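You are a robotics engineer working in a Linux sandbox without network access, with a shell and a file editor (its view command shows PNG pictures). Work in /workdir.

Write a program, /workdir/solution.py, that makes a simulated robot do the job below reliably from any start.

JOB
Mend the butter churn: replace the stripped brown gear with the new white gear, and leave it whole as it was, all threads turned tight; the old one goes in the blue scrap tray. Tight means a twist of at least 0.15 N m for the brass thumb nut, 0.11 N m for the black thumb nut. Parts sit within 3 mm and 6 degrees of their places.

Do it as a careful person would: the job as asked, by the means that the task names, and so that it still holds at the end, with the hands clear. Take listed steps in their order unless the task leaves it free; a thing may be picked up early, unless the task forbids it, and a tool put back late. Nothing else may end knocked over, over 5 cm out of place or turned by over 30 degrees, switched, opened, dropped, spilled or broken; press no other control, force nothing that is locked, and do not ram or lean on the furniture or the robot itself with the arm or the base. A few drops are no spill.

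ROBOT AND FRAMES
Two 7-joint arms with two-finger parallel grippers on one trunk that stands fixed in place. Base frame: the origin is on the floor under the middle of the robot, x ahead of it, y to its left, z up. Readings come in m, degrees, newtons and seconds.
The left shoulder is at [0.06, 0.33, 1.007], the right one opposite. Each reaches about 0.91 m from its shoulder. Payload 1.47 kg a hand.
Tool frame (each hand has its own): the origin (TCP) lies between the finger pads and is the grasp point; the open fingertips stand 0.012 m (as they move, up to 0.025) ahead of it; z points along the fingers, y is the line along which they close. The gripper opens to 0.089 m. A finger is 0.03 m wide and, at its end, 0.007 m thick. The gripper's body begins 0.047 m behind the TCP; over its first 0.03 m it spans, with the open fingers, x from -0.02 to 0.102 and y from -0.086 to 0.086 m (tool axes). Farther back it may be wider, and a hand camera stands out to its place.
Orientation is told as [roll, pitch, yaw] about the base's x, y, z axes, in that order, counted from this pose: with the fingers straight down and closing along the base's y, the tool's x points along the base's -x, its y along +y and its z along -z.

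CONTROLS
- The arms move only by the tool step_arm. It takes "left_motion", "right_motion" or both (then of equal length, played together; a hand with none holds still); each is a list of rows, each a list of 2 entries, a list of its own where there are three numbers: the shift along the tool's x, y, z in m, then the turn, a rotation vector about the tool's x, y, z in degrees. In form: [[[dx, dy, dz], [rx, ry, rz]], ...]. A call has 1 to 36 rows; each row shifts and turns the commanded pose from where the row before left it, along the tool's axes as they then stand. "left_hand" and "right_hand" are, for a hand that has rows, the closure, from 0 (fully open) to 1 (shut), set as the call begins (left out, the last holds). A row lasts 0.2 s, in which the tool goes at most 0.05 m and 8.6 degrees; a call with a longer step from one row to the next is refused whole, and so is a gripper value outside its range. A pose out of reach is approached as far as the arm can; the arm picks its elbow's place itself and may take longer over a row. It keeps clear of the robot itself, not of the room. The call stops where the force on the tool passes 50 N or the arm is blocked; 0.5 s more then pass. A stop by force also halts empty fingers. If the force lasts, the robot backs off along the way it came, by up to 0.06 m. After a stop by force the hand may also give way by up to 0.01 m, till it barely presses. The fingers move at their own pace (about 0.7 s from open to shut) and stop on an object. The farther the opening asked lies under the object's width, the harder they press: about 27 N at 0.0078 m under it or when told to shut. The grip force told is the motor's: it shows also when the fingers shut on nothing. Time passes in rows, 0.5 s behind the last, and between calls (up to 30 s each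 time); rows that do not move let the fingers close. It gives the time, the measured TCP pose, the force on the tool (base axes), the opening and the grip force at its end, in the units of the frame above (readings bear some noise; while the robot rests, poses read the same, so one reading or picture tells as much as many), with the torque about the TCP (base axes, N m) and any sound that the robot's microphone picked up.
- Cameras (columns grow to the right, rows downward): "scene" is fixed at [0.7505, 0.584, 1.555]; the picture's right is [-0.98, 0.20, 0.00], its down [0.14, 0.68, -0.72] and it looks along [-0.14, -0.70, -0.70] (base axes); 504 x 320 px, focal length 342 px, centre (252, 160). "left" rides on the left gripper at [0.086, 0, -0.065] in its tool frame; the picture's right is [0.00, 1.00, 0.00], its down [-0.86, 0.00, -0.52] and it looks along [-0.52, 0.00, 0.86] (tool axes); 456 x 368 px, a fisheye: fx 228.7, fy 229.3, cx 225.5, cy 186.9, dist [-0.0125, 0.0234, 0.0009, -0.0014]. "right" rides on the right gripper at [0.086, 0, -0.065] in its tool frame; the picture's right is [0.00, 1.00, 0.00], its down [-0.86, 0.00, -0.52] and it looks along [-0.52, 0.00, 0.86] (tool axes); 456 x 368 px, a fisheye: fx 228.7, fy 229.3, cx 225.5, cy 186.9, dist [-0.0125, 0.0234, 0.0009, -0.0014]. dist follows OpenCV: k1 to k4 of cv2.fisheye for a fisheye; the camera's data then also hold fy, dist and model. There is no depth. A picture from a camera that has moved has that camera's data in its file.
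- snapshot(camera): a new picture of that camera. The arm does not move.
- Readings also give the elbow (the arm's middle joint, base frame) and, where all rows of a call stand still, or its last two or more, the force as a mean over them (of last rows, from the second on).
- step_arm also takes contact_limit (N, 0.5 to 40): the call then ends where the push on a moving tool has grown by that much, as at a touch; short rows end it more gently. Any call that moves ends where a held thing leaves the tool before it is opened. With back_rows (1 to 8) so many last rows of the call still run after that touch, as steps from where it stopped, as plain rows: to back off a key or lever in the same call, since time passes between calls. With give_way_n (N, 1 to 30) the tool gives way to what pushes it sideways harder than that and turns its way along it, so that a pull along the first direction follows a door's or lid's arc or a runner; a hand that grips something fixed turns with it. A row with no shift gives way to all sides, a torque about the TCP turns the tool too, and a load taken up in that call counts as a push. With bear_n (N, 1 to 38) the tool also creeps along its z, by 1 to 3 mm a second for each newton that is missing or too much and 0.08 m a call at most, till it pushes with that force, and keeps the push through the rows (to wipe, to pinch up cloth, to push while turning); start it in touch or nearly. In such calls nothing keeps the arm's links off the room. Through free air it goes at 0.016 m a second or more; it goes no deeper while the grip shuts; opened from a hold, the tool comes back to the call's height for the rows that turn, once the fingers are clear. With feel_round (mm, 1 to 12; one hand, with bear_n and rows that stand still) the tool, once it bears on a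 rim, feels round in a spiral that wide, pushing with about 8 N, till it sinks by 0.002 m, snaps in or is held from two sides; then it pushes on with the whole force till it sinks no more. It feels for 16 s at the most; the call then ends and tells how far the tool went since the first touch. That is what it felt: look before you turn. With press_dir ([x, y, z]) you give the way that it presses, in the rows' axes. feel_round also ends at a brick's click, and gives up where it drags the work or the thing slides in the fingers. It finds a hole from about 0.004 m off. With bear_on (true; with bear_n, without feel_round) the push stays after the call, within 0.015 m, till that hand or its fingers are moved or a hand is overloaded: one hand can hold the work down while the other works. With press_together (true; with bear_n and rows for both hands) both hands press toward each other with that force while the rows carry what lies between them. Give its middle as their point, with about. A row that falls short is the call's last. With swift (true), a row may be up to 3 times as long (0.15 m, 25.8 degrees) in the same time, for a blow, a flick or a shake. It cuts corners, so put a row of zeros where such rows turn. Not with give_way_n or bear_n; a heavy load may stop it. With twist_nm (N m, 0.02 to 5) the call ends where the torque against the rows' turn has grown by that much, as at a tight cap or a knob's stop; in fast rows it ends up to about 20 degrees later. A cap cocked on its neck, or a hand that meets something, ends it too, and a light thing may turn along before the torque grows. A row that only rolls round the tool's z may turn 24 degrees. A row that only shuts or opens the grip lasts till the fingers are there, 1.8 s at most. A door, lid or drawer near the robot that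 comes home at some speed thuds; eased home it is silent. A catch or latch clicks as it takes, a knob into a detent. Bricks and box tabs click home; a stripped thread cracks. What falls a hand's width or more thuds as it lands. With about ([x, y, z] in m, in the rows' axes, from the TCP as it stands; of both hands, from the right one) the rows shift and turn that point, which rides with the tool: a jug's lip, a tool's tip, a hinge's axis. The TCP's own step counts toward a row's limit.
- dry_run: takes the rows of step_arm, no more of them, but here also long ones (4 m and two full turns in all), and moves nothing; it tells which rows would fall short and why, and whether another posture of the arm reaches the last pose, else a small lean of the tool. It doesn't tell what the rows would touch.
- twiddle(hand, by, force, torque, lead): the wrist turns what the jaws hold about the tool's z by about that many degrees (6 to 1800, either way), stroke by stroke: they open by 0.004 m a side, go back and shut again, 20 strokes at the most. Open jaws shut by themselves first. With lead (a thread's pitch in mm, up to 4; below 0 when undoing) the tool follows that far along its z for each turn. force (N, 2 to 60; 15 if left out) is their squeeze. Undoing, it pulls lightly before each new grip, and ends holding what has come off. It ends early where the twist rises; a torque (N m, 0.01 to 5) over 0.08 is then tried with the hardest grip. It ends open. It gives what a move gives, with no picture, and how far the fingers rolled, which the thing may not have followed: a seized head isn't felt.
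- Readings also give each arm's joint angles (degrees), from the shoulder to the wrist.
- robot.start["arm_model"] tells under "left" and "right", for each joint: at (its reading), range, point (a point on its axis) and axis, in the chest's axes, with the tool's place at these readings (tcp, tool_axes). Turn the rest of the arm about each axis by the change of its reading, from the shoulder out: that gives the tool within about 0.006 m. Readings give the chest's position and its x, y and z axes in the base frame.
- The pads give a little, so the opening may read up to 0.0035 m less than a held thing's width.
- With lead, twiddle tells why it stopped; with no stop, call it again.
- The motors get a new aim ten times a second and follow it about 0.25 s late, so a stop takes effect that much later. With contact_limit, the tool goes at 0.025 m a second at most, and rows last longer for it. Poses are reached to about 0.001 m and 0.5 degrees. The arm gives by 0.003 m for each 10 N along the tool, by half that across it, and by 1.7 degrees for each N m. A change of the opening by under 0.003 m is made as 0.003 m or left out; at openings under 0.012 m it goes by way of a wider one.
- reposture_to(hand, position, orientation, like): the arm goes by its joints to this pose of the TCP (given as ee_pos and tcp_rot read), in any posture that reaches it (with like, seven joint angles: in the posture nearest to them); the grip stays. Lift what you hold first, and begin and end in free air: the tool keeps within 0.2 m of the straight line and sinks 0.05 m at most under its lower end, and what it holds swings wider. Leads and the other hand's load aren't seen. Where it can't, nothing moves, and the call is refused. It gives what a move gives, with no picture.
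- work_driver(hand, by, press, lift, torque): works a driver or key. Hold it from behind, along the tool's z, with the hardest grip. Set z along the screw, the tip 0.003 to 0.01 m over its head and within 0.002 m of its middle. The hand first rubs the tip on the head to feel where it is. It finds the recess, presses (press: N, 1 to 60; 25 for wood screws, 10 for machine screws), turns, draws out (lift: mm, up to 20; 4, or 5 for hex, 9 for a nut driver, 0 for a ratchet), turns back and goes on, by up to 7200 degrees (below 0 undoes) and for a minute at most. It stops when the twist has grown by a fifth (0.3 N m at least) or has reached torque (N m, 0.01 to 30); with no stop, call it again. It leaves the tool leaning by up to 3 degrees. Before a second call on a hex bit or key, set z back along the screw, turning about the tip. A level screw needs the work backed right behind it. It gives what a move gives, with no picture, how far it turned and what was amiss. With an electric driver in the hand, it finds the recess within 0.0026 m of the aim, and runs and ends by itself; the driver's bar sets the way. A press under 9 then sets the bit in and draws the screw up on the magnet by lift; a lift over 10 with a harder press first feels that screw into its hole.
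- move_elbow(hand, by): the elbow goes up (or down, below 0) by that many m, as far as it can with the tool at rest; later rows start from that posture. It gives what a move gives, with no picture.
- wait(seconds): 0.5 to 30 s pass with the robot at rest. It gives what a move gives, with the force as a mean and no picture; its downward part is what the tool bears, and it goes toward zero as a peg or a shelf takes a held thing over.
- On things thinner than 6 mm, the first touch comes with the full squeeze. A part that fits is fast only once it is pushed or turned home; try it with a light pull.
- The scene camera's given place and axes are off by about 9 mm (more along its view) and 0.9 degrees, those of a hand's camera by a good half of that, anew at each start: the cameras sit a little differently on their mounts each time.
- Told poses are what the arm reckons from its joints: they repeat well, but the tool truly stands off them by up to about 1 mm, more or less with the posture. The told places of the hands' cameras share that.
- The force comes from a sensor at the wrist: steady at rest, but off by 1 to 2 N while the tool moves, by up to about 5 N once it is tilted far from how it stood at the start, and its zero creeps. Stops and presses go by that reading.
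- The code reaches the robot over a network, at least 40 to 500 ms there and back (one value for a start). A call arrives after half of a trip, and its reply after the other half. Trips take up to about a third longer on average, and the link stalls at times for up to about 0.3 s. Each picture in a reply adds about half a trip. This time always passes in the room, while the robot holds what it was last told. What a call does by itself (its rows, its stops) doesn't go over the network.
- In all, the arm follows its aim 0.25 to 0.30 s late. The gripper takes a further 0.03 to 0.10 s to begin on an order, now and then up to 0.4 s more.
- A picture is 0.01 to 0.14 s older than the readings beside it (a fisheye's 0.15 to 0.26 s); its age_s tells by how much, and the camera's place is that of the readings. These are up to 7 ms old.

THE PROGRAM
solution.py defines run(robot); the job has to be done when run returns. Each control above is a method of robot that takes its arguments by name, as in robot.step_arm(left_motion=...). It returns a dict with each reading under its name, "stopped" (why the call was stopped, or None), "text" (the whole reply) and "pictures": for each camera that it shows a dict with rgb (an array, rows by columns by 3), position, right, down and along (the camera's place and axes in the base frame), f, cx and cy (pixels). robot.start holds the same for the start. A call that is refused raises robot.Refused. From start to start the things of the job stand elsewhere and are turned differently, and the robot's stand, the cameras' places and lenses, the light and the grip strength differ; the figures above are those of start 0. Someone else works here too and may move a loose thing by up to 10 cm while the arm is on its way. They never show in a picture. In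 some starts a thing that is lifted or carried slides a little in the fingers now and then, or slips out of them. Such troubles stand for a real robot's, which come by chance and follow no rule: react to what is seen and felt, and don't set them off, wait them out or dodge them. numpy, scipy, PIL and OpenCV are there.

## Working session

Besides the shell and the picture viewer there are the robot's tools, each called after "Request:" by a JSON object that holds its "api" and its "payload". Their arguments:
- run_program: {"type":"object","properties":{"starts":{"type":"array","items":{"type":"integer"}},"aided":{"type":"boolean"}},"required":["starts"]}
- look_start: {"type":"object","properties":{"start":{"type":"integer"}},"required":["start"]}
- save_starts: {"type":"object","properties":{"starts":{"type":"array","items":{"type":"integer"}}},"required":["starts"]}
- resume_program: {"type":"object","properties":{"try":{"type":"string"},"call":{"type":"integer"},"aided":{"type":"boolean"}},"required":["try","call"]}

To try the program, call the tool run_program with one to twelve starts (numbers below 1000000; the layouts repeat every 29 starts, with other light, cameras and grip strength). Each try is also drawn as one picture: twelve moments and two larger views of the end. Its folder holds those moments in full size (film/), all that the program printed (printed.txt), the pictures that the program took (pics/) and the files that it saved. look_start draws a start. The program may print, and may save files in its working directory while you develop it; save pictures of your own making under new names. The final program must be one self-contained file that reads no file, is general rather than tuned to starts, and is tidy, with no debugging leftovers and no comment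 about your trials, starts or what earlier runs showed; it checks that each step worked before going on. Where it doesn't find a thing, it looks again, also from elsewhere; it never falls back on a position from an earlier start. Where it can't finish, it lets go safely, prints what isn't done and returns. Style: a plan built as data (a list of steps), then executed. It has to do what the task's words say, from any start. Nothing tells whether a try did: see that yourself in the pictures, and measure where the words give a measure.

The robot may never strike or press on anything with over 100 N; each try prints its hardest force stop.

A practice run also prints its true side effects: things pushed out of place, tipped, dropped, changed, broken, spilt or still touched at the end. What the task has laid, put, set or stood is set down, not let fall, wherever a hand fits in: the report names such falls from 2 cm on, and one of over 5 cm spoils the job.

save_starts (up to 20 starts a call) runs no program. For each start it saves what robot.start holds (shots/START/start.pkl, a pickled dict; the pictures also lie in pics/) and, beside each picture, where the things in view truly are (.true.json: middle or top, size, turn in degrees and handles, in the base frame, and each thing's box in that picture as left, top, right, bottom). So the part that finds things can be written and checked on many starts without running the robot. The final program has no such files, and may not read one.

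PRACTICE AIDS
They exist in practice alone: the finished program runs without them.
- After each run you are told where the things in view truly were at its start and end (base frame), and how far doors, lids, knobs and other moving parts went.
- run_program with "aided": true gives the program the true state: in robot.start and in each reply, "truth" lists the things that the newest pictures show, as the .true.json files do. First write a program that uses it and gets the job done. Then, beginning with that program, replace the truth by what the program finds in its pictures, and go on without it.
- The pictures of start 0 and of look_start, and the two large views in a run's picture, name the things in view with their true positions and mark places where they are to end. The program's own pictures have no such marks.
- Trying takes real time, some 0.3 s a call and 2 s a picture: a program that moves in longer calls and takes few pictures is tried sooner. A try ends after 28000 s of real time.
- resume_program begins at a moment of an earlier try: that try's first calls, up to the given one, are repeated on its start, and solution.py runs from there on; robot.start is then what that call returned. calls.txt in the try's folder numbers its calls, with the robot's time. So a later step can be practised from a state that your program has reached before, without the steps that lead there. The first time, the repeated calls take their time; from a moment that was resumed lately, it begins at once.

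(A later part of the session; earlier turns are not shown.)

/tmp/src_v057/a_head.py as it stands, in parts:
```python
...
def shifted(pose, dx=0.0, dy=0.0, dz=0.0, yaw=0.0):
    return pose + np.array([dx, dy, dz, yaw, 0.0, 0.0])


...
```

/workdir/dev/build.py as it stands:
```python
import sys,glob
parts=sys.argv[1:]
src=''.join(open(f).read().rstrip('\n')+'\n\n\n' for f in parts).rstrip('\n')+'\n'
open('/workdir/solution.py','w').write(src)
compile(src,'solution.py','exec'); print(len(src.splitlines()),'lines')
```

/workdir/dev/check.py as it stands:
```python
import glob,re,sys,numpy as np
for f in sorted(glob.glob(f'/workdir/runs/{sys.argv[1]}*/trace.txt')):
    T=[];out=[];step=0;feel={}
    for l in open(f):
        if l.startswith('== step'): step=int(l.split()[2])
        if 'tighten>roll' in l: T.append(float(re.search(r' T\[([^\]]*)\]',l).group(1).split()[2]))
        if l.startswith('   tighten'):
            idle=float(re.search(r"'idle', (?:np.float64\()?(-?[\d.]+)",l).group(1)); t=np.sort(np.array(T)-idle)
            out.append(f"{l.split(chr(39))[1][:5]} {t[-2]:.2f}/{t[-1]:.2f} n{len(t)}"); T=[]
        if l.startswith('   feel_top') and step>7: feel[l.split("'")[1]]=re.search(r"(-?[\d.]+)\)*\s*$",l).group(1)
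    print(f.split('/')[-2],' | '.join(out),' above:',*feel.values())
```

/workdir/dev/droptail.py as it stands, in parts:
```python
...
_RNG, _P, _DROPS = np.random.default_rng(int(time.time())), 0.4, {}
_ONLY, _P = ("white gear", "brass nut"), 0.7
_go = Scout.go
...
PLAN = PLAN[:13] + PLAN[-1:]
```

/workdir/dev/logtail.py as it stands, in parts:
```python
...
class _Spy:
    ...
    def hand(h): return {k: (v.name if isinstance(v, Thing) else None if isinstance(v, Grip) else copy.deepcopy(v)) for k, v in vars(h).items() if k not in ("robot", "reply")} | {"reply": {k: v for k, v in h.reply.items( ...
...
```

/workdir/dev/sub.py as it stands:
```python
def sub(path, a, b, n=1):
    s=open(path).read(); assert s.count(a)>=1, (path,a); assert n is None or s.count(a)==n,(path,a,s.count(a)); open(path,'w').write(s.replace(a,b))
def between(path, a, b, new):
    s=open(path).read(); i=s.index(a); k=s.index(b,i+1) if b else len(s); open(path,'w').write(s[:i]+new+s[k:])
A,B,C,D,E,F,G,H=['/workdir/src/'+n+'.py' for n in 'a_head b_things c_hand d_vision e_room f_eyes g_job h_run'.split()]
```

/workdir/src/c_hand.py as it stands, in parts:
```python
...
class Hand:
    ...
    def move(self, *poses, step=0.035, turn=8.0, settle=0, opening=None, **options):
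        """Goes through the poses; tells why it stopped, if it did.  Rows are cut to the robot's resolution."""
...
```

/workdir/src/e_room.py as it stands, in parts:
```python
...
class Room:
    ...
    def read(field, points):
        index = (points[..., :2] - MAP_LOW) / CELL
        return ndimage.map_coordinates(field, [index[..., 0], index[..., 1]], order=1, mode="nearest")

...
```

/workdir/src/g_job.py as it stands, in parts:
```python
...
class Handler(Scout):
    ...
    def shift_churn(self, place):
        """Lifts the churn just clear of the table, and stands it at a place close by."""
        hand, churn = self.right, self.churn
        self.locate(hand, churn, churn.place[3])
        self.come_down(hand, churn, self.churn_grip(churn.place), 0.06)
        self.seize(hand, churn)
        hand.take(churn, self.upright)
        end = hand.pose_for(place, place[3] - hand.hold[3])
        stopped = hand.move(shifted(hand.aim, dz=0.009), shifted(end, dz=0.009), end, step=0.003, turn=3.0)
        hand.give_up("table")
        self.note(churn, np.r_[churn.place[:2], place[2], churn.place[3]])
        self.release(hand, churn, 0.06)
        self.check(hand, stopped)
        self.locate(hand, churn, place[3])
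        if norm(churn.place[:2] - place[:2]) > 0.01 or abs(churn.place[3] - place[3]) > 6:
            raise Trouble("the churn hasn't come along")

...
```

```bash
cd /workdir && python3 dev/check.py 058; grep -h "shift_churn" runs/058_start301/trace.txt | grep -v snap | cut -c1-230 | head -24; cat dev/droptail.py | tail -2
```

```text
058_start301 brass 0.18/0.19 n13 | black 0.17/0.19 n3  above: -0.1 0.1 -0.2 -1.1 -0.2
058_start309 brass 0.21/0.23 n9 | black 0.17/0.17 n4  above: 0.2 0.2 0.3 -0.8 0.2
#26 t53 r shift_churn>come_down>move 13r {'contact_limit': 5} p[ 0.6063 -0.1253  0.9228] r[  0.1  -0.2 -87.5] F[-0.1  0.1  0.1] T[-0.01 -0.01  0.  ] w0.0845 j3 19.2 
#27 t55 r shift_churn>seize>comply 6r {'give_way_n': 1, 'right_hand': 1.0} p[ 0.6058 -0.1252  0.9231] r[  0.   -0.2 -87.5] F[ 0.   0.1 -0.2] T[-0.02  0.    0.01] w0.0579 j3 19.3 
#28 t60 r attempt>shift_churn>move 19r {} p[ 0.5814 -0.1262  0.9235] r[ -0.3   0.1 -57.4] F[ -1.3   0.  -10.5] T[ 0.06  0.1  -0.02] w0.0579 j3 24.3 
#29 t61 r shift_churn>release>grip 1r {'right_hand': 0.05405405405405406} p[ 0.5814 -0.1262  0.9243] r[  0.3   0.  -57.3] F[ 0.5  0.2 -0.1] T[-0.03  0.07  0.  ] w0.0835 j3 24.3 
#30 t62 r shift_churn>release>move 2r {} p[ 0.581  -0.1272  0.9833] r[  0.2   0.  -57.3] F[ 0.4 -0.2 -0.4] T[0.03 0.07 0.  ] w0.0835 j3 24.9 
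#349 t794 r shift_churn>come_down>move 14r {'contact_limit': 5} p[ 0.5794 -0.1242  0.9229] r[  0.    0.  -56.6] F[-0.2  0.   0.2] T[ 0.   -0.02 -0.01] w0.084 j3 24.5 
#350 t796 r shift_churn>seize>comply 6r {'give_way_n': 1, 'right_hand': 1.0} p[ 0.5793 -0.1244  0.923 ] r[  0.    0.  -56.4] F[-0.4 -2.8  0.6] T[ 0.2  -0.04 -0.01] w0.0579 j3 24.5 
#351 t802 r attempt>shift_churn>move 25r {} p[ 0.6082 -0.0957  0.9231] r[  -0.2    0.1 -107. ] F[ -0.7   0.1 -12.4] T[ 0.08 -0.05 -0.02] w0.0579 j3 16.8 
#352 t803 r shift_churn>release>grip 1r {'right_hand': 0.05405405405405406} p[ 0.6084 -0.0957  0.9235] r[  -0.2    0.1 -107. ] F[-0.2  0.1  0. ] T[-0.01 -0.02 -0.01] w0.0835 j3 16.8 
#353 t804 r shift_churn>release>move 2r {} p[ 0.6078 -0.0958  0.9839] r[  -0.2    0.1 -106.9] F[ 0.1  0.  -0.3] T[ 0.    0.01 -0.01] w0.0835 j3 17.3 
#426 t980 r shift_churn>come_down>move 13r {'contact_limit': 5} p[ 0.607  -0.097   0.9237] r[   0.     0.  -107.8] F[-0.1  0.1  0.3] T[-0.01  0.    0.  ] w0.0835 j3 15.7 
#427 t982 r shift_churn>seize>comply 6r {'give_way_n': 1, 'right_hand': 1.0} p[ 0.6073 -0.097   0.9238] r[   0.     0.  -107.8] F[0.  0.2 0.4] T[-0.01 -0.01 -0.01] w0.0579 j3 15.7 
#428 t987 r restore_churn>shift_churn>move 18r {} p[ 0.6049 -0.1256  0.9237] r[ -0.1   0.  -86.8] F[ -1.1  -0.3 -10.1] T[ 0.12  0.04 -0.01] w0.0579 j3 18.5 
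#429 t988 r shift_churn>release>grip 1r {'right_hand': 0.05405405405405406} p[ 0.6056 -0.1249  0.9243] r[  0.1   0.1 -86.8] F[-0.1  0.   0.3] T[ 0.01 -0.01  0.  ] w0.0835 j3 18.5 
#430 t989 r shift_churn>release>move 2r {} p[ 0.6047 -0.1249  0.9835] r[  0.    0.1 -86.8] F[ 0.   0.2 -0.2] T[-0.01  0.01 -0.01] w0.0835 j3 19.0 
Scout.go = _dropping
PLAN = PLAN[:13] + PLAN[-1:]
```

```bash
cd /workdir && python3 - <<'E'
exec(open('/workdir/dev/sub.py').read())
sub(G,'''        stopped = hand.move(shifted(hand.aim, dz=0.009), shifted(end, dz=0.009), end, step=0.003, turn=3.0)
''','''        path = shifted(hand.aim, dz=0.009), shifted(end, dz=0.009), shifted(end, dz=-0.002)
        stopped = hand.move(*path, step=0.003, turn=3.0)
''')
sub('/workdir/dev/droptail.py','_ONLY, _P = ("white gear", "brass nut"), 0.7','_ONLY, _P = ("white gear", "cover"), 0.6')
sub('/workdir/dev/droptail.py','PLAN = PLAN[:13] + PLAN[-1:]','PLAN = PLAN[:11] + PLAN[14:15] + PLAN[-1:]')
E
python3 dev/build.py src/*.py dev/logtail.py dev/droptail.py
```

```text
1864 lines
```

Request:
{"api": "run_program", "payload": {"starts": [326,336,320,323,329,332,342,345], "aided": true}}

```text
start 326: the program ran to its end; ended at 755 s after 311 calls; force stops 0; side effects: churn cover on the floor; picture: runs/059_start326/film.png
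truly, at the start (base frame, m): butter churn middle [0.682, -0.209, 0.855], turned -72.0 degrees; new white gear middle [0.868, -0.075, 0.77], turned 40.0 degrees; gear cover middle [0.694, -0.246, 0.917], turned -72.0 degrees; churn crank middle [0.712, -0.3, 0.963], turned -72.0 degrees; brass thumb nut middle [0.682, -0.21, 0.929], turned -72.0 degrees; black thumb nut middle [0.702, -0.27, 0.969], turned -72.0 degrees; stripped brown gear middle [0.702, -0.27, 0.93], turned -72.0 degrees; churn scrap top [0.679, 0.186, 0.744], turned -117.0 degrees
truly, at the end (base frame, m): butter churn middle [0.682, -0.209, 0.855], turned -71.0 degrees; new white gear middle [0.868, -0.075, 0.77], turned 40.0 degrees; gear cover middle [0.707, 0.258, 0.005], turned 91.0 degrees; churn crank middle [0.731, -0.456, 0.762], turned -159.0 degrees; brass thumb nut middle [0.624, -0.459, 0.747], turned 143.0 degrees; black thumb nut middle [0.67, -0.414, 0.748], turned 129.0 degrees; stripped brown gear middle [0.702, -0.27, 0.93], turned -71.0 degrees; churn scrap top [0.679, 0.186, 0.744], turned -117.0 degrees
Trouble at 'take off the cover': the cover has slipped out of the right hand
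Trouble at 'take off the cover': the cover is nowhere to be seen
Trouble at 'take off the cover': the cover is nowhere to be seen
Trouble at 'take off the cover': the cover is nowhere to be seen
Trouble at 'take off the cover': the cover is nowhere to be seen
Trouble at 'take off the cover': the cover is nowhere to be seen
Not done: take off the cover; put the brown gear in the tray; fit the white gear; stand the churn where it stood; fit the cover; stand the churn where it stood; take the hands away

start 336: the program ran to its end; ended at 756 s after 325 calls; force stops 0; side effects: none; picture: runs/059_start336/film.png
truly, at the start (base frame, m): butter churn middle [0.724, -0.166, 0.855], turned -103.0 degrees; new white gear middle [0.853, -0.109, 0.77], turned 47.0 degrees; gear cover middle [0.715, -0.205, 0.917], turned -103.0 degrees; churn crank middle [0.703, -0.26, 0.963], turned -103.0 degrees; brass thumb nut middle [0.723, -0.167, 0.929], turned -103.0 degrees; black thumb nut middle [0.71, -0.229, 0.969], turned -103.0 degrees; stripped brown gear middle [0.71, -0.229, 0.93], turned -103.0 degrees; churn scrap top [0.717, 0.314, 0.744], turned -105.0 degrees
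truly, at the end (base frame, m): butter churn middle [0.721, -0.163, 0.855], turned -101.0 degrees; new white gear middle [0.709, -0.226, 0.93], turned -158.0 degrees; gear cover middle [0.714, -0.201, 0.917], turned -101.0 degrees; churn crank middle [0.731, -0.406, 0.762], turned -169.0 degrees; brass thumb nut middle [0.625, -0.399, 0.747], turned 64.0 degrees; black thumb nut middle [0.669, -0.371, 0.748], turned 140.0 degrees; stripped brown gear middle [0.717, 0.314, 0.774], turned -111.0 degrees; churn scrap top [0.717, 0.314, 0.744], turned -105.0 degrees
truly, parts that move: wheelie bin lid turns from 0 (shut) to 110 (open) degrees: -0 at the start, -0 to -0 on the way, -0 at the end
Trouble at 'put the brown gear in the tray': the left hand has missed the brown gear
! drop white gear from [ 0.792 -0.124  0.875] off seat 0.197 to ([0.931, -0.309, 0.756], 108)
Trouble at 'fit the white gear': the white gear has slipped out of the right hand
The churn is mended.

start 320: the program ran to its end; ended at 679 s after 271 calls; force stops 0; side effects: none; picture: runs/059_start320/film.png
truly, at the start (base frame, m): butter churn middle [0.71, -0.173, 0.855], turned -106.0 degrees; new white gear middle [0.797, 0.103, 0.77], turned -151.0 degrees; gear cover middle [0.7, -0.211, 0.917], turned -106.0 degrees; churn crank middle [0.684, -0.266, 0.963], turned -106.0 degrees; brass thumb nut middle [0.71, -0.175, 0.929], turned -106.0 degrees; black thumb nut middle [0.693, -0.235, 0.969], turned -106.0 degrees; stripped brown gear middle [0.693, -0.235, 0.93], turned -106.0 degrees; churn scrap top [0.674, 0.277, 0.744], turned -86.0 degrees
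truly, at the end (base frame, m): butter churn middle [0.711, -0.174, 0.855], turned -106.0 degrees; new white gear middle [0.694, -0.236, 0.93], turned 92.0 degrees; churn crank middle [0.612, 0.005, 0.762], turned -149.0 degrees; brass thumb nut middle [0.654, -0.34, 0.747], turned -59.0 degrees; black thumb nut middle [0.595, -0.34, 0.748], turned 98.0 degrees; stripped brown gear middle [0.675, 0.278, 0.774], turned -43.0 degrees; churn scrap top [0.674, 0.277, 0.744], turned -86.0 degrees
! drop cover from [ 0.716 -0.313  0.969] off seat 0.102 to ([0.717, -0.336, 0.753], 172)
Trouble at 'take off the cover': the cover has slipped out of the right hand
The churn is mended.

start 323: the program ran to its end; ended at 614 s after 269 calls; force stops 0; side effects: none; picture: runs/059_start323/film.png
truly, at the start (base frame, m): butter churn middle [0.669, -0.22, 0.855], turned -89.0 degrees; new white gear middle [0.802, 0.001, 0.77], turned -166.0 degrees; gear cover middle [0.669, -0.26, 0.917], turned -89.0 degrees; churn crank middle [0.669, -0.316, 0.963], turned -89.0 degrees; brass thumb nut middle [0.669, -0.222, 0.929], turned -89.0 degrees; black thumb nut middle [0.669, -0.285, 0.969], turned -89.0 degrees; stripped brown gear middle [0.669, -0.285, 0.93], turned -89.0 degrees; churn scrap top [0.706, 0.305, 0.744], turned -90.0 degrees
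truly, at the end (base frame, m): butter churn middle [0.669, -0.22, 0.855], turned -90.0 degrees; new white gear middle [0.669, -0.284, 0.93], turned 167.0 degrees; gear cover middle [0.669, -0.259, 0.917], turned -90.0 degrees; churn crank middle [0.586, 0.045, 0.762], turned -139.0 degrees; brass thumb nut middle [0.564, -0.13, 0.747], turned 115.0 degrees; black thumb nut middle [0.594, -0.041, 0.748], turned 150.0 degrees; stripped brown gear middle [0.708, 0.306, 0.774], turned -33.0 degrees; churn scrap top [0.706, 0.305, 0.744], turned -90.0 degrees
truly, parts that move: wheelie bin lid turns from 0 (shut) to 110 (open) degrees: -0 at the start, -0 to -0 on the way, -0 at the end
! drop white gear from [0.741 0.035 0.77 ] off seat 0.327 to ([0.711, 0.064, 0.771], 1)
Trouble at 'fit the white gear': the white gear has slipped out of the right hand
The churn is mended.

start 329: the program ran to its end; ended at 593 s after 258 calls; force stops 0; side effects: none; picture: runs/059_start329/film.png
truly, at the start (base frame, m): butter churn middle [0.67, -0.117, 0.855], turned -84.0 degrees; new white gear middle [0.612, 0.147, 0.77], turned -83.0 degrees; gear cover middle [0.674, -0.157, 0.917], turned -84.0 degrees; churn crank middle [0.679, -0.213, 0.963], turned -84.0 degrees; brass thumb nut middle [0.67, -0.119, 0.929], turned -84.0 degrees; black thumb nut middle [0.676, -0.181, 0.969], turned -84.0 degrees; stripped brown gear middle [0.676, -0.181, 0.93], turned -84.0 degrees; churn scrap top [0.822, 0.266, 0.744], turned -96.0 degrees
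truly, at the end (base frame, m): butter churn middle [0.67, -0.117, 0.855], turned -84.0 degrees; new white gear middle [0.676, -0.182, 0.93], turned -111.0 degrees; gear cover middle [0.673, -0.156, 0.917], turned -84.0 degrees; churn crank middle [0.717, -0.35, 0.762], turned -159.0 degrees; brass thumb nut middle [0.581, -0.31, 0.747], turned 45.0 degrees; black thumb nut middle [0.64, -0.324, 0.748], turned 136.0 degrees; stripped brown gear middle [0.823, 0.266, 0.774], turned -107.0 degrees; churn scrap top [0.822, 0.266, 0.744], turned -96.0 degrees
Trouble at 'fit the white gear': the right hand has missed the white gear
The churn is mended.

start 332: the program ran to its end; ended at 570 s after 229 calls; force stops 0; side effects: none; picture: runs/059_start332/film.png
truly, at the start (base frame, m): butter churn middle [0.66, -0.048, 0.855], turned -73.0 degrees; new white gear middle [0.623, -0.21, 0.77], turned -142.0 degrees; gear cover middle [0.672, -0.086, 0.917], turned -73.0 degrees; churn crank middle [0.688, -0.14, 0.963], turned -73.0 degrees; brass thumb nut middle [0.661, -0.05, 0.929], turned -73.0 degrees; black thumb nut middle [0.679, -0.11, 0.969], turned -73.0 degrees; stripped brown gear middle [0.679, -0.11, 0.93], turned -73.0 degrees; churn scrap top [0.812, 0.171, 0.744], turned -108.0 degrees
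truly, at the end (base frame, m): butter churn middle [0.66, -0.048, 0.855], turned -73.0 degrees; new white gear middle [0.678, -0.109, 0.93], turned -61.0 degrees; gear cover middle [0.671, -0.085, 0.917], turned -73.0 degrees; churn crank middle [0.595, -0.411, 0.762], turned 171.0 degrees; brass thumb nut middle [0.61, -0.342, 0.747], turned 176.0 degrees; black thumb nut middle [0.684, -0.325, 0.748], turned 118.0 degrees; stripped brown gear middle [0.811, 0.169, 0.774], turned 8.0 degrees; churn scrap top [0.812, 0.171, 0.744], turned -108.0 degrees
truly, parts that move: wheelie bin lid turns from 0 (shut) to 110 (open) degrees: -0 at the start, -0 to -0 on the way, -0 at the end
The churn is mended.

start 342: the program ran to its end; ended at 740 s after 274 calls; force stops 0; side effects: none; picture: runs/059_start342/film.png
truly, at the start (base frame, m): butter churn middle [0.632, -0.097, 0.855], turned -61.0 degrees; new white gear middle [0.803, -0.01, 0.77], turned -124.0 degrees; gear cover middle [0.651, -0.131, 0.917], turned -61.0 degrees; churn crank middle [0.679, -0.18, 0.963], turned -61.0 degrees; brass thumb nut middle [0.633, -0.098, 0.929], turned -61.0 degrees; black thumb nut middle [0.664, -0.153, 0.969], turned -61.0 degrees; stripped brown gear middle [0.664, -0.153, 0.93], turned -61.0 degrees; churn scrap top [0.739, 0.267, 0.744], turned -123.0 degrees
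truly, at the end (base frame, m): butter churn middle [0.632, -0.097, 0.855], turned -61.0 degrees; new white gear middle [0.664, -0.153, 0.93], turned -147.0 degrees; gear cover middle [0.653, -0.132, 0.917], turned -60.0 degrees; churn crank middle [0.701, -0.344, 0.762], turned -170.0 degrees; brass thumb nut middle [0.58, -0.37, 0.747], turned 142.0 degrees; black thumb nut middle [0.625, -0.31, 0.748], turned 136.0 degrees; stripped brown gear middle [0.74, 0.268, 0.774], turned 14.0 degrees; churn scrap top [0.739, 0.267, 0.744], turned -123.0 degrees
! drop cover from [ 0.704 -0.224  0.973] off seat 0.105 to ([0.705, -0.222, 0.745], 0)
Trouble at 'take off the cover': the cover has slipped out of the right hand
Trouble at 'fit the white gear': the churn can't be made out
The churn is mended.

start 345: the program ran to its end; ended at 568 s after 250 calls; force stops 0; side effects: none; picture: runs/059_start345/film.png
truly, at the start (base frame, m): butter churn middle [0.724, -0.221, 0.855], turned -101.0 degrees; new white gear middle [0.745, -0.052, 0.77], turned -133.0 degrees; gear cover middle [0.717, -0.259, 0.917], turned -101.0 degrees; churn crank middle [0.706, -0.315, 0.963], turned -101.0 degrees; brass thumb nut middle [0.724, -0.222, 0.929], turned -101.0 degrees; black thumb nut middle [0.712, -0.284, 0.969], turned -101.0 degrees; stripped brown gear middle [0.712, -0.284, 0.93], turned -101.0 degrees; churn scrap top [0.692, 0.225, 0.744], turned -75.0 degrees
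truly, at the end (base frame, m): butter churn middle [0.724, -0.22, 0.855], turned -101.0 degrees; new white gear middle [0.712, -0.283, 0.93], turned -100.0 degrees; gear cover middle [0.717, -0.258, 0.917], turned -101.0 degrees; churn crank middle [0.566, -0.455, 0.762], turned 171.0 degrees; brass thumb nut middle [0.596, -0.385, 0.747], turned -27.0 degrees; black thumb nut middle [0.685, -0.43, 0.748], turned 148.0 degrees; stripped brown gear middle [0.691, 0.224, 0.774], turned 17.0 degrees; churn scrap top [0.692, 0.225, 0.744], turned -75.0 degrees
truly, parts that move: wheelie bin lid turns from 0 (shut) to 110 (open) degrees: -0 at the start, -0 to -0 on the way, -0 at the end
The churn is mended.
```

```bash
cd /workdir; ls; wc -l src/*.py; ls runs | tail -15; awk 'length>120' src/*.py | head
```

```text
dev
pics
runs
shots
solution.py
src
start0
  126 src/a_head.py
  136 src/b_things.py
  243 src/c_hand.py
  191 src/d_vision.py
  174 src/e_room.py
  187 src/f_eyes.py
  643 src/g_job.py
   44 src/h_run.py
 1744 total
057_start1019
057_start1020
057_start1021
057_start1022
057_start1023
058_start301
058_start309
059_start320
059_start323
059_start326
059_start329
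059_start332
059_start336
059_start342
059_start345
```

```bash
cd /workdir; cat dev/tr.sh; ls runs/059_start326; cat runs/059_start326/printed.txt | head -60
```

```text
#!/bin/bash
# tr.sh RUN FROM_STEP [TO_STEP]
f=/workdir/runs/$1/trace.txt
sed -n "/== step $2 /,/== step ${3:-99} /p" $f | sed -E 's/right_hand|left_hand/h/; s/(0\.[0-9]{2})[0-9]{4,}/\1/g; s/ +/ /g; s/\[ /[/g; s/contact_limit/cl/; s/give_way_n/gw/; s/stopped in row/STOP/' | awk '/ snap /{print substr($0,1,'${W:-60}'); next} {print substr($0,1,210)}'
calls.txt
ckpt.pkl
film
film.png
log.pkl
pics
printed.txt
solution.py
trace.txt
Trouble at 'take off the cover': the cover has slipped out of the right hand
Trouble at 'take off the cover': the cover is nowhere to be seen
Trouble at 'take off the cover': the cover is nowhere to be seen
Trouble at 'take off the cover': the cover is nowhere to be seen
Trouble at 'take off the cover': the cover is nowhere to be seen
Trouble at 'take off the cover': the cover is nowhere to be seen
Not done: take off the cover; put the brown gear in the tray; fit the white gear; stand the churn where it stood; fit the cover; stand the churn where it stood; take the hands away
```

```bash
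cd /workdir; W=200 bash dev/tr.sh 059_start326 6 7 | head -60
```

```text
== step 6 remove ('cover',)
 set_elbow 0.021
#151 t399 r go>travel>move 13r {} p[0.6104 -0.2588 1.0431] r[-0.3 0.2 -171.9] F[-0.5 -0.5 0.6] T[0.07 -0.08 -0.01] w0.05 j3 8.0 
#152 snap 11 remove>take_off>locate>snap [buttec [0.682 -0.209 0.855] -71 0] [whiteg [0.868 -0.075 0.77] 40 0] [gearc [0.694 -0.246 0.917] -71 0] [churnc [0.731 -0.456 0.762] -159 0] [thumbn [0.624 -0
 search 0.83 [0.6934 -0.2411 0.7412 287.3886]
 fit 1.0 [0.6934 -0.241 0.7412 287.4701] 
 note churn [0.6934 -0.241 0.7412 287.4701]
 set_elbow 0.133
#153 t404 r go>travel>move 16r {'h': 0.05} p[0.6949 -0.2471 0.9507] r[-0.1 0. -72.5] F[-0.4 -0.4 0.3] T[0.04 -0.06 -0.01] w0.084 j3 20.0 
#154 t405 r take_off>come_down>move 4r {'cl': 5} p[0.6951 -0.2472 0.9366] r[-0.1 0. -72.6] F[-0.4 -0.3 0.6] T[0.04 -0.06 0. ] w0.084 j3 19.9 
#155 t408 r take_off>seize>comply 6r {'gw': 1, 'h': 1.0} p[0.6951 -0.2472 0.9368] r[-0.1 0. -72.6] F[-0.6 -0.4 0.6] T[0.05 -0.07 0. ] w0.0584 j3 19.9 
#156 t411 r take_off>feel>move 15r {'cl': 8} p[0.6954 -0.2475 1.0114] r[-0.1 0. -72.6] F[-0.6 -0.2 -1.2] T[0.02 -0.09 -0.01] w0.0584 j3 20.0 
 set_elbow 0.14
#157 t415 r go>travel>move 15r {} p[0.6146 -0.0257 0.932 ] r[0.1 0.1 -142.2] F[-0.1 -0.3 0.3] T[0.04 -0.01 0. ] w0.0 j3 12.5 STOP 11 (right hand): the held thing left the tool; the comm heard: thud
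#158 t416 r travel>check>grip 1r {'h': 0.05} p[0.6146 -0.0256 0.9321] r[0.1 0.2 -142.2] F[0. -0.4 0.2] T[0.06 0. -0.01] w0.0836 j3 12.5 heard: thud
#159 t419 r check>feel>move 7r {'cl': 5} p[0.6144 -0.0257 0.9624] r[0.1 0.2 -142.2] F[-0.3 -0.3 0.3] T[0.05 -0.06 -0.01] w0.0836 j3 12.6 
Trouble at 'take off the cover': the cover has slipped out of the right hand
 set_elbow 0.167
#160 t421 r go>travel>move 8r {} p[0.5521 -0.0602 0.8252] r[0.3 12.1 -151.4] F[-0.1 -0.3 0.6] T[0.02 0. 0. ] w0.0836 j3 10.4 
#161 snap 12 retrieve>lie_of>locate>snap [buttec [0.682 -0.209 0.855] -71 0] [whiteg [0.868 -0.075 0.77] 40 0] [gearc [0.707 0.258 0.005] 91 0] [churnc [0.731 -0.456 0.762] -159 0] [thumbn [0.624 -0.4
 search 0.0 [0.4247 -0.2159 0.7412 0. ]
 set_elbow 0.128
#162 t426 r go>travel>move 16r {} p[0.5707 -0.3303 1.1465] r[0.1 30. -180. ] F[-0.1 -0.7 0.3] T[0.09 0.01 0.05] w0.0836 j3 -3.3 
#163 snap 13 locate>find>overview>snap [buttec [0.682 -0.209 0.855] -71 0] [whiteg [0.868 -0.075 0.77] 40 0] [gearc [0.707 0.258 0.005] 91 0] [churnc [0.731 -0.456 0.762] -159 0] [thumbn [0.624 -0.459
 set_elbow 0.128
#164 t429 r go>travel>move 10r {} p[0.5702 -0.1102 1.1473] r[0. 30. -180.] F[-0.1 -0.6 0.3] T[0.08 0. 0.04] w0.0836 j3 16.8 
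#165 snap 14 locate>find>overview>snap [buttec [0.682 -0.209 0.855] -71 0] [whiteg [0.868 -0.075 0.77] 40 0] [gearc [0.707 0.258 0.005] 91 0] [churnc [0.731 -0.456 0.762] -159 0] [thumbn [0.624 -0.459
 search 0.13 [0.96 0.025 0.7412 180. ]
 set_elbow 0.16
#166 t433 r go>travel>move 10r {} p[0.5694 0.1099 1.1473] r[0. 30. 180.] F[-0.1 -0.5 0.3] T[0.06 0.01 0.03] w0.0836 j3 24.7 
#167 snap 15 locate>find>overview>snap [buttec [0.682 -0.209 0.855] -71 0] [whiteg [0.868 -0.075 0.77] 40 0] [gearc [0.707 0.258 0.005] 91 0] [churnc [0.731 -0.456 0.762] -159 0] [thumbn [0.624 -0.459
 search 0.14 [1.025 -0.385 0.7412 270. ]
 set_elbow 0.161
#168 t437 r go>travel>move 8r {} p[0.6804 0.02 1.147 ] r[0. 40.1 179.9] F[0. -0.6 0.3] T[0.08 0.03 0.06] w0.0836 j3 20.3 
#169 snap 16 locate>find>overview>snap [buttec [0.682 -0.209 0.855] -71 0] [whiteg [0.868 -0.075 0.77] 40 0] [gearc [0.707 0.258 0.005] 91 0] [churnc [0.731 -0.456 0.762] -159 0] [thumbn [0.624 -0.459
 search 0.2 [1.12 -0.435 0.7412 180. ]
 set_elbow 0.151
#170 t441 r go>travel>move 9r {} p[0.7003 -0.1803 1.1467] r[0.1 40.1 -180. ] F[0.2 -0.5 0.4] T[0.06 0.06 0.04] w0.0836 j3 17.1 
#171 snap 17 locate>find>overview>snap [buttec [0.682 -0.209 0.855] -71 0] [whiteg [0.868 -0.075 0.77] 40 0] [gearc [0.707 0.258 0.005] 91 0] [churnc [0.731 -0.456 0.762] -159 0] [thumbn [0.624 -0.459
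 search 0.19 [1.12 -0.435 0.7412 180. ]
 set_elbow 0.124
#172 t446 r go>travel>move 8r {} p[0.7 -0.3394 1.1471] r[0.1 40.1 -180. ] F[-0.1 -0.5 0.5] T[0.05 0.04 0.04] w0.0836 j3 11.5 
#173 snap 18 locate>find>overview>snap [buttec [0.682 -0.209 0.855] -71 0] [whiteg [0.868 -0.075 0.77] 40 0] [gearc [0.707 0.258 0.005] 91 0] [churnc [0.731 -0.456 0.762] -159 0] [thumbn [0.624 -0.459
 search 0.19 [1.12 -0.435 0.7412 180. ]
 set_elbow 0.116
#174 t451 r go>travel>move 11r {} p[0.4801 -0.2007 1.1474] r[-0.3 29.9 -180. ] F[0.4 -0.5 0.5] T[0.06 0.08 0.03] w0.0836 j3 21.1 
#175 snap 19 locate>find>overview>snap [buttec [0.682 -0.209 0.855] -71 0] [whiteg [0.868 -0.075 0.77] 40 0] [gearc [0.707 0.258 0.005] 91 0] [churnc [0.731 -0.456 0.762] -159 0] [thumbn [0.624 -0.459
 search 0.19 [1.12 -0.435 0.7412 180. ]
 set_elbow 0.111
#176 t456 r go>travel>move 8r {} p[0.5702 -0.3302 1.1472] r[-0.2 29.9 -179.9] F[-0.2 -0.5 0.3] T[0.07 -0.01 0.04] w0.0836 j3 8.7 
#177 snap 20 lie_of>find>overview>snap [buttec [0.682 -0.209 0.855] -71 0] [whiteg [0.868 -0.075 0.77] 40 0] [gearc [0.707 0.258 0.005] 91 0] [churnc [0.731 -0.456 0.762] -159 0] [thumbn [0.624 -0.459
 set_elbow 0.136
#178 t460 r go>travel>move 10r {} p[0.5704 -0.1097 1.1473] r[0.3 29.9 -179.8] F[-0.1 -0.4 0.4] T[0.06 0.01 0.02] w0.0836 j3 30.2 
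#179 snap 21 lie_of>find>overview>snap [buttec [0.682 -0.209 0.855] -71 0] [whiteg [0.868 -0.075 0.77] 40 0] [gearc [0.707 0.258 0.005] 91 0] [churnc [0.731 -0.456 0.762] -159 0] [thumbn [0.624 -0.459
 search 0.13 [0.96 0.025 0.7412 180. ]
 set_elbow 0.145
#180 t463 r go>travel>move 10r {} p[0.5701 0.1097 1.1473] r[0.2 29.9 -179.8] F[-0.1 -0.6 0.5] T[0.08 0.02 0.03] w0.0836 j3 36.3 
#181 snap 22 lie_of>find>overview>snap [buttec [0.682 -0.209 0.855] -71 0] [whiteg [0.868 -0.075 0.77] 40 0] [gearc [0.707 0.258 0.005] 91 0] [churnc [0.731 -0.456 0.762] -159 0] [thumbn [0.624 -0.459
 search 0.14 [1.025 -0.385 0.7412 270. ]
 set_elbow 0.148
```

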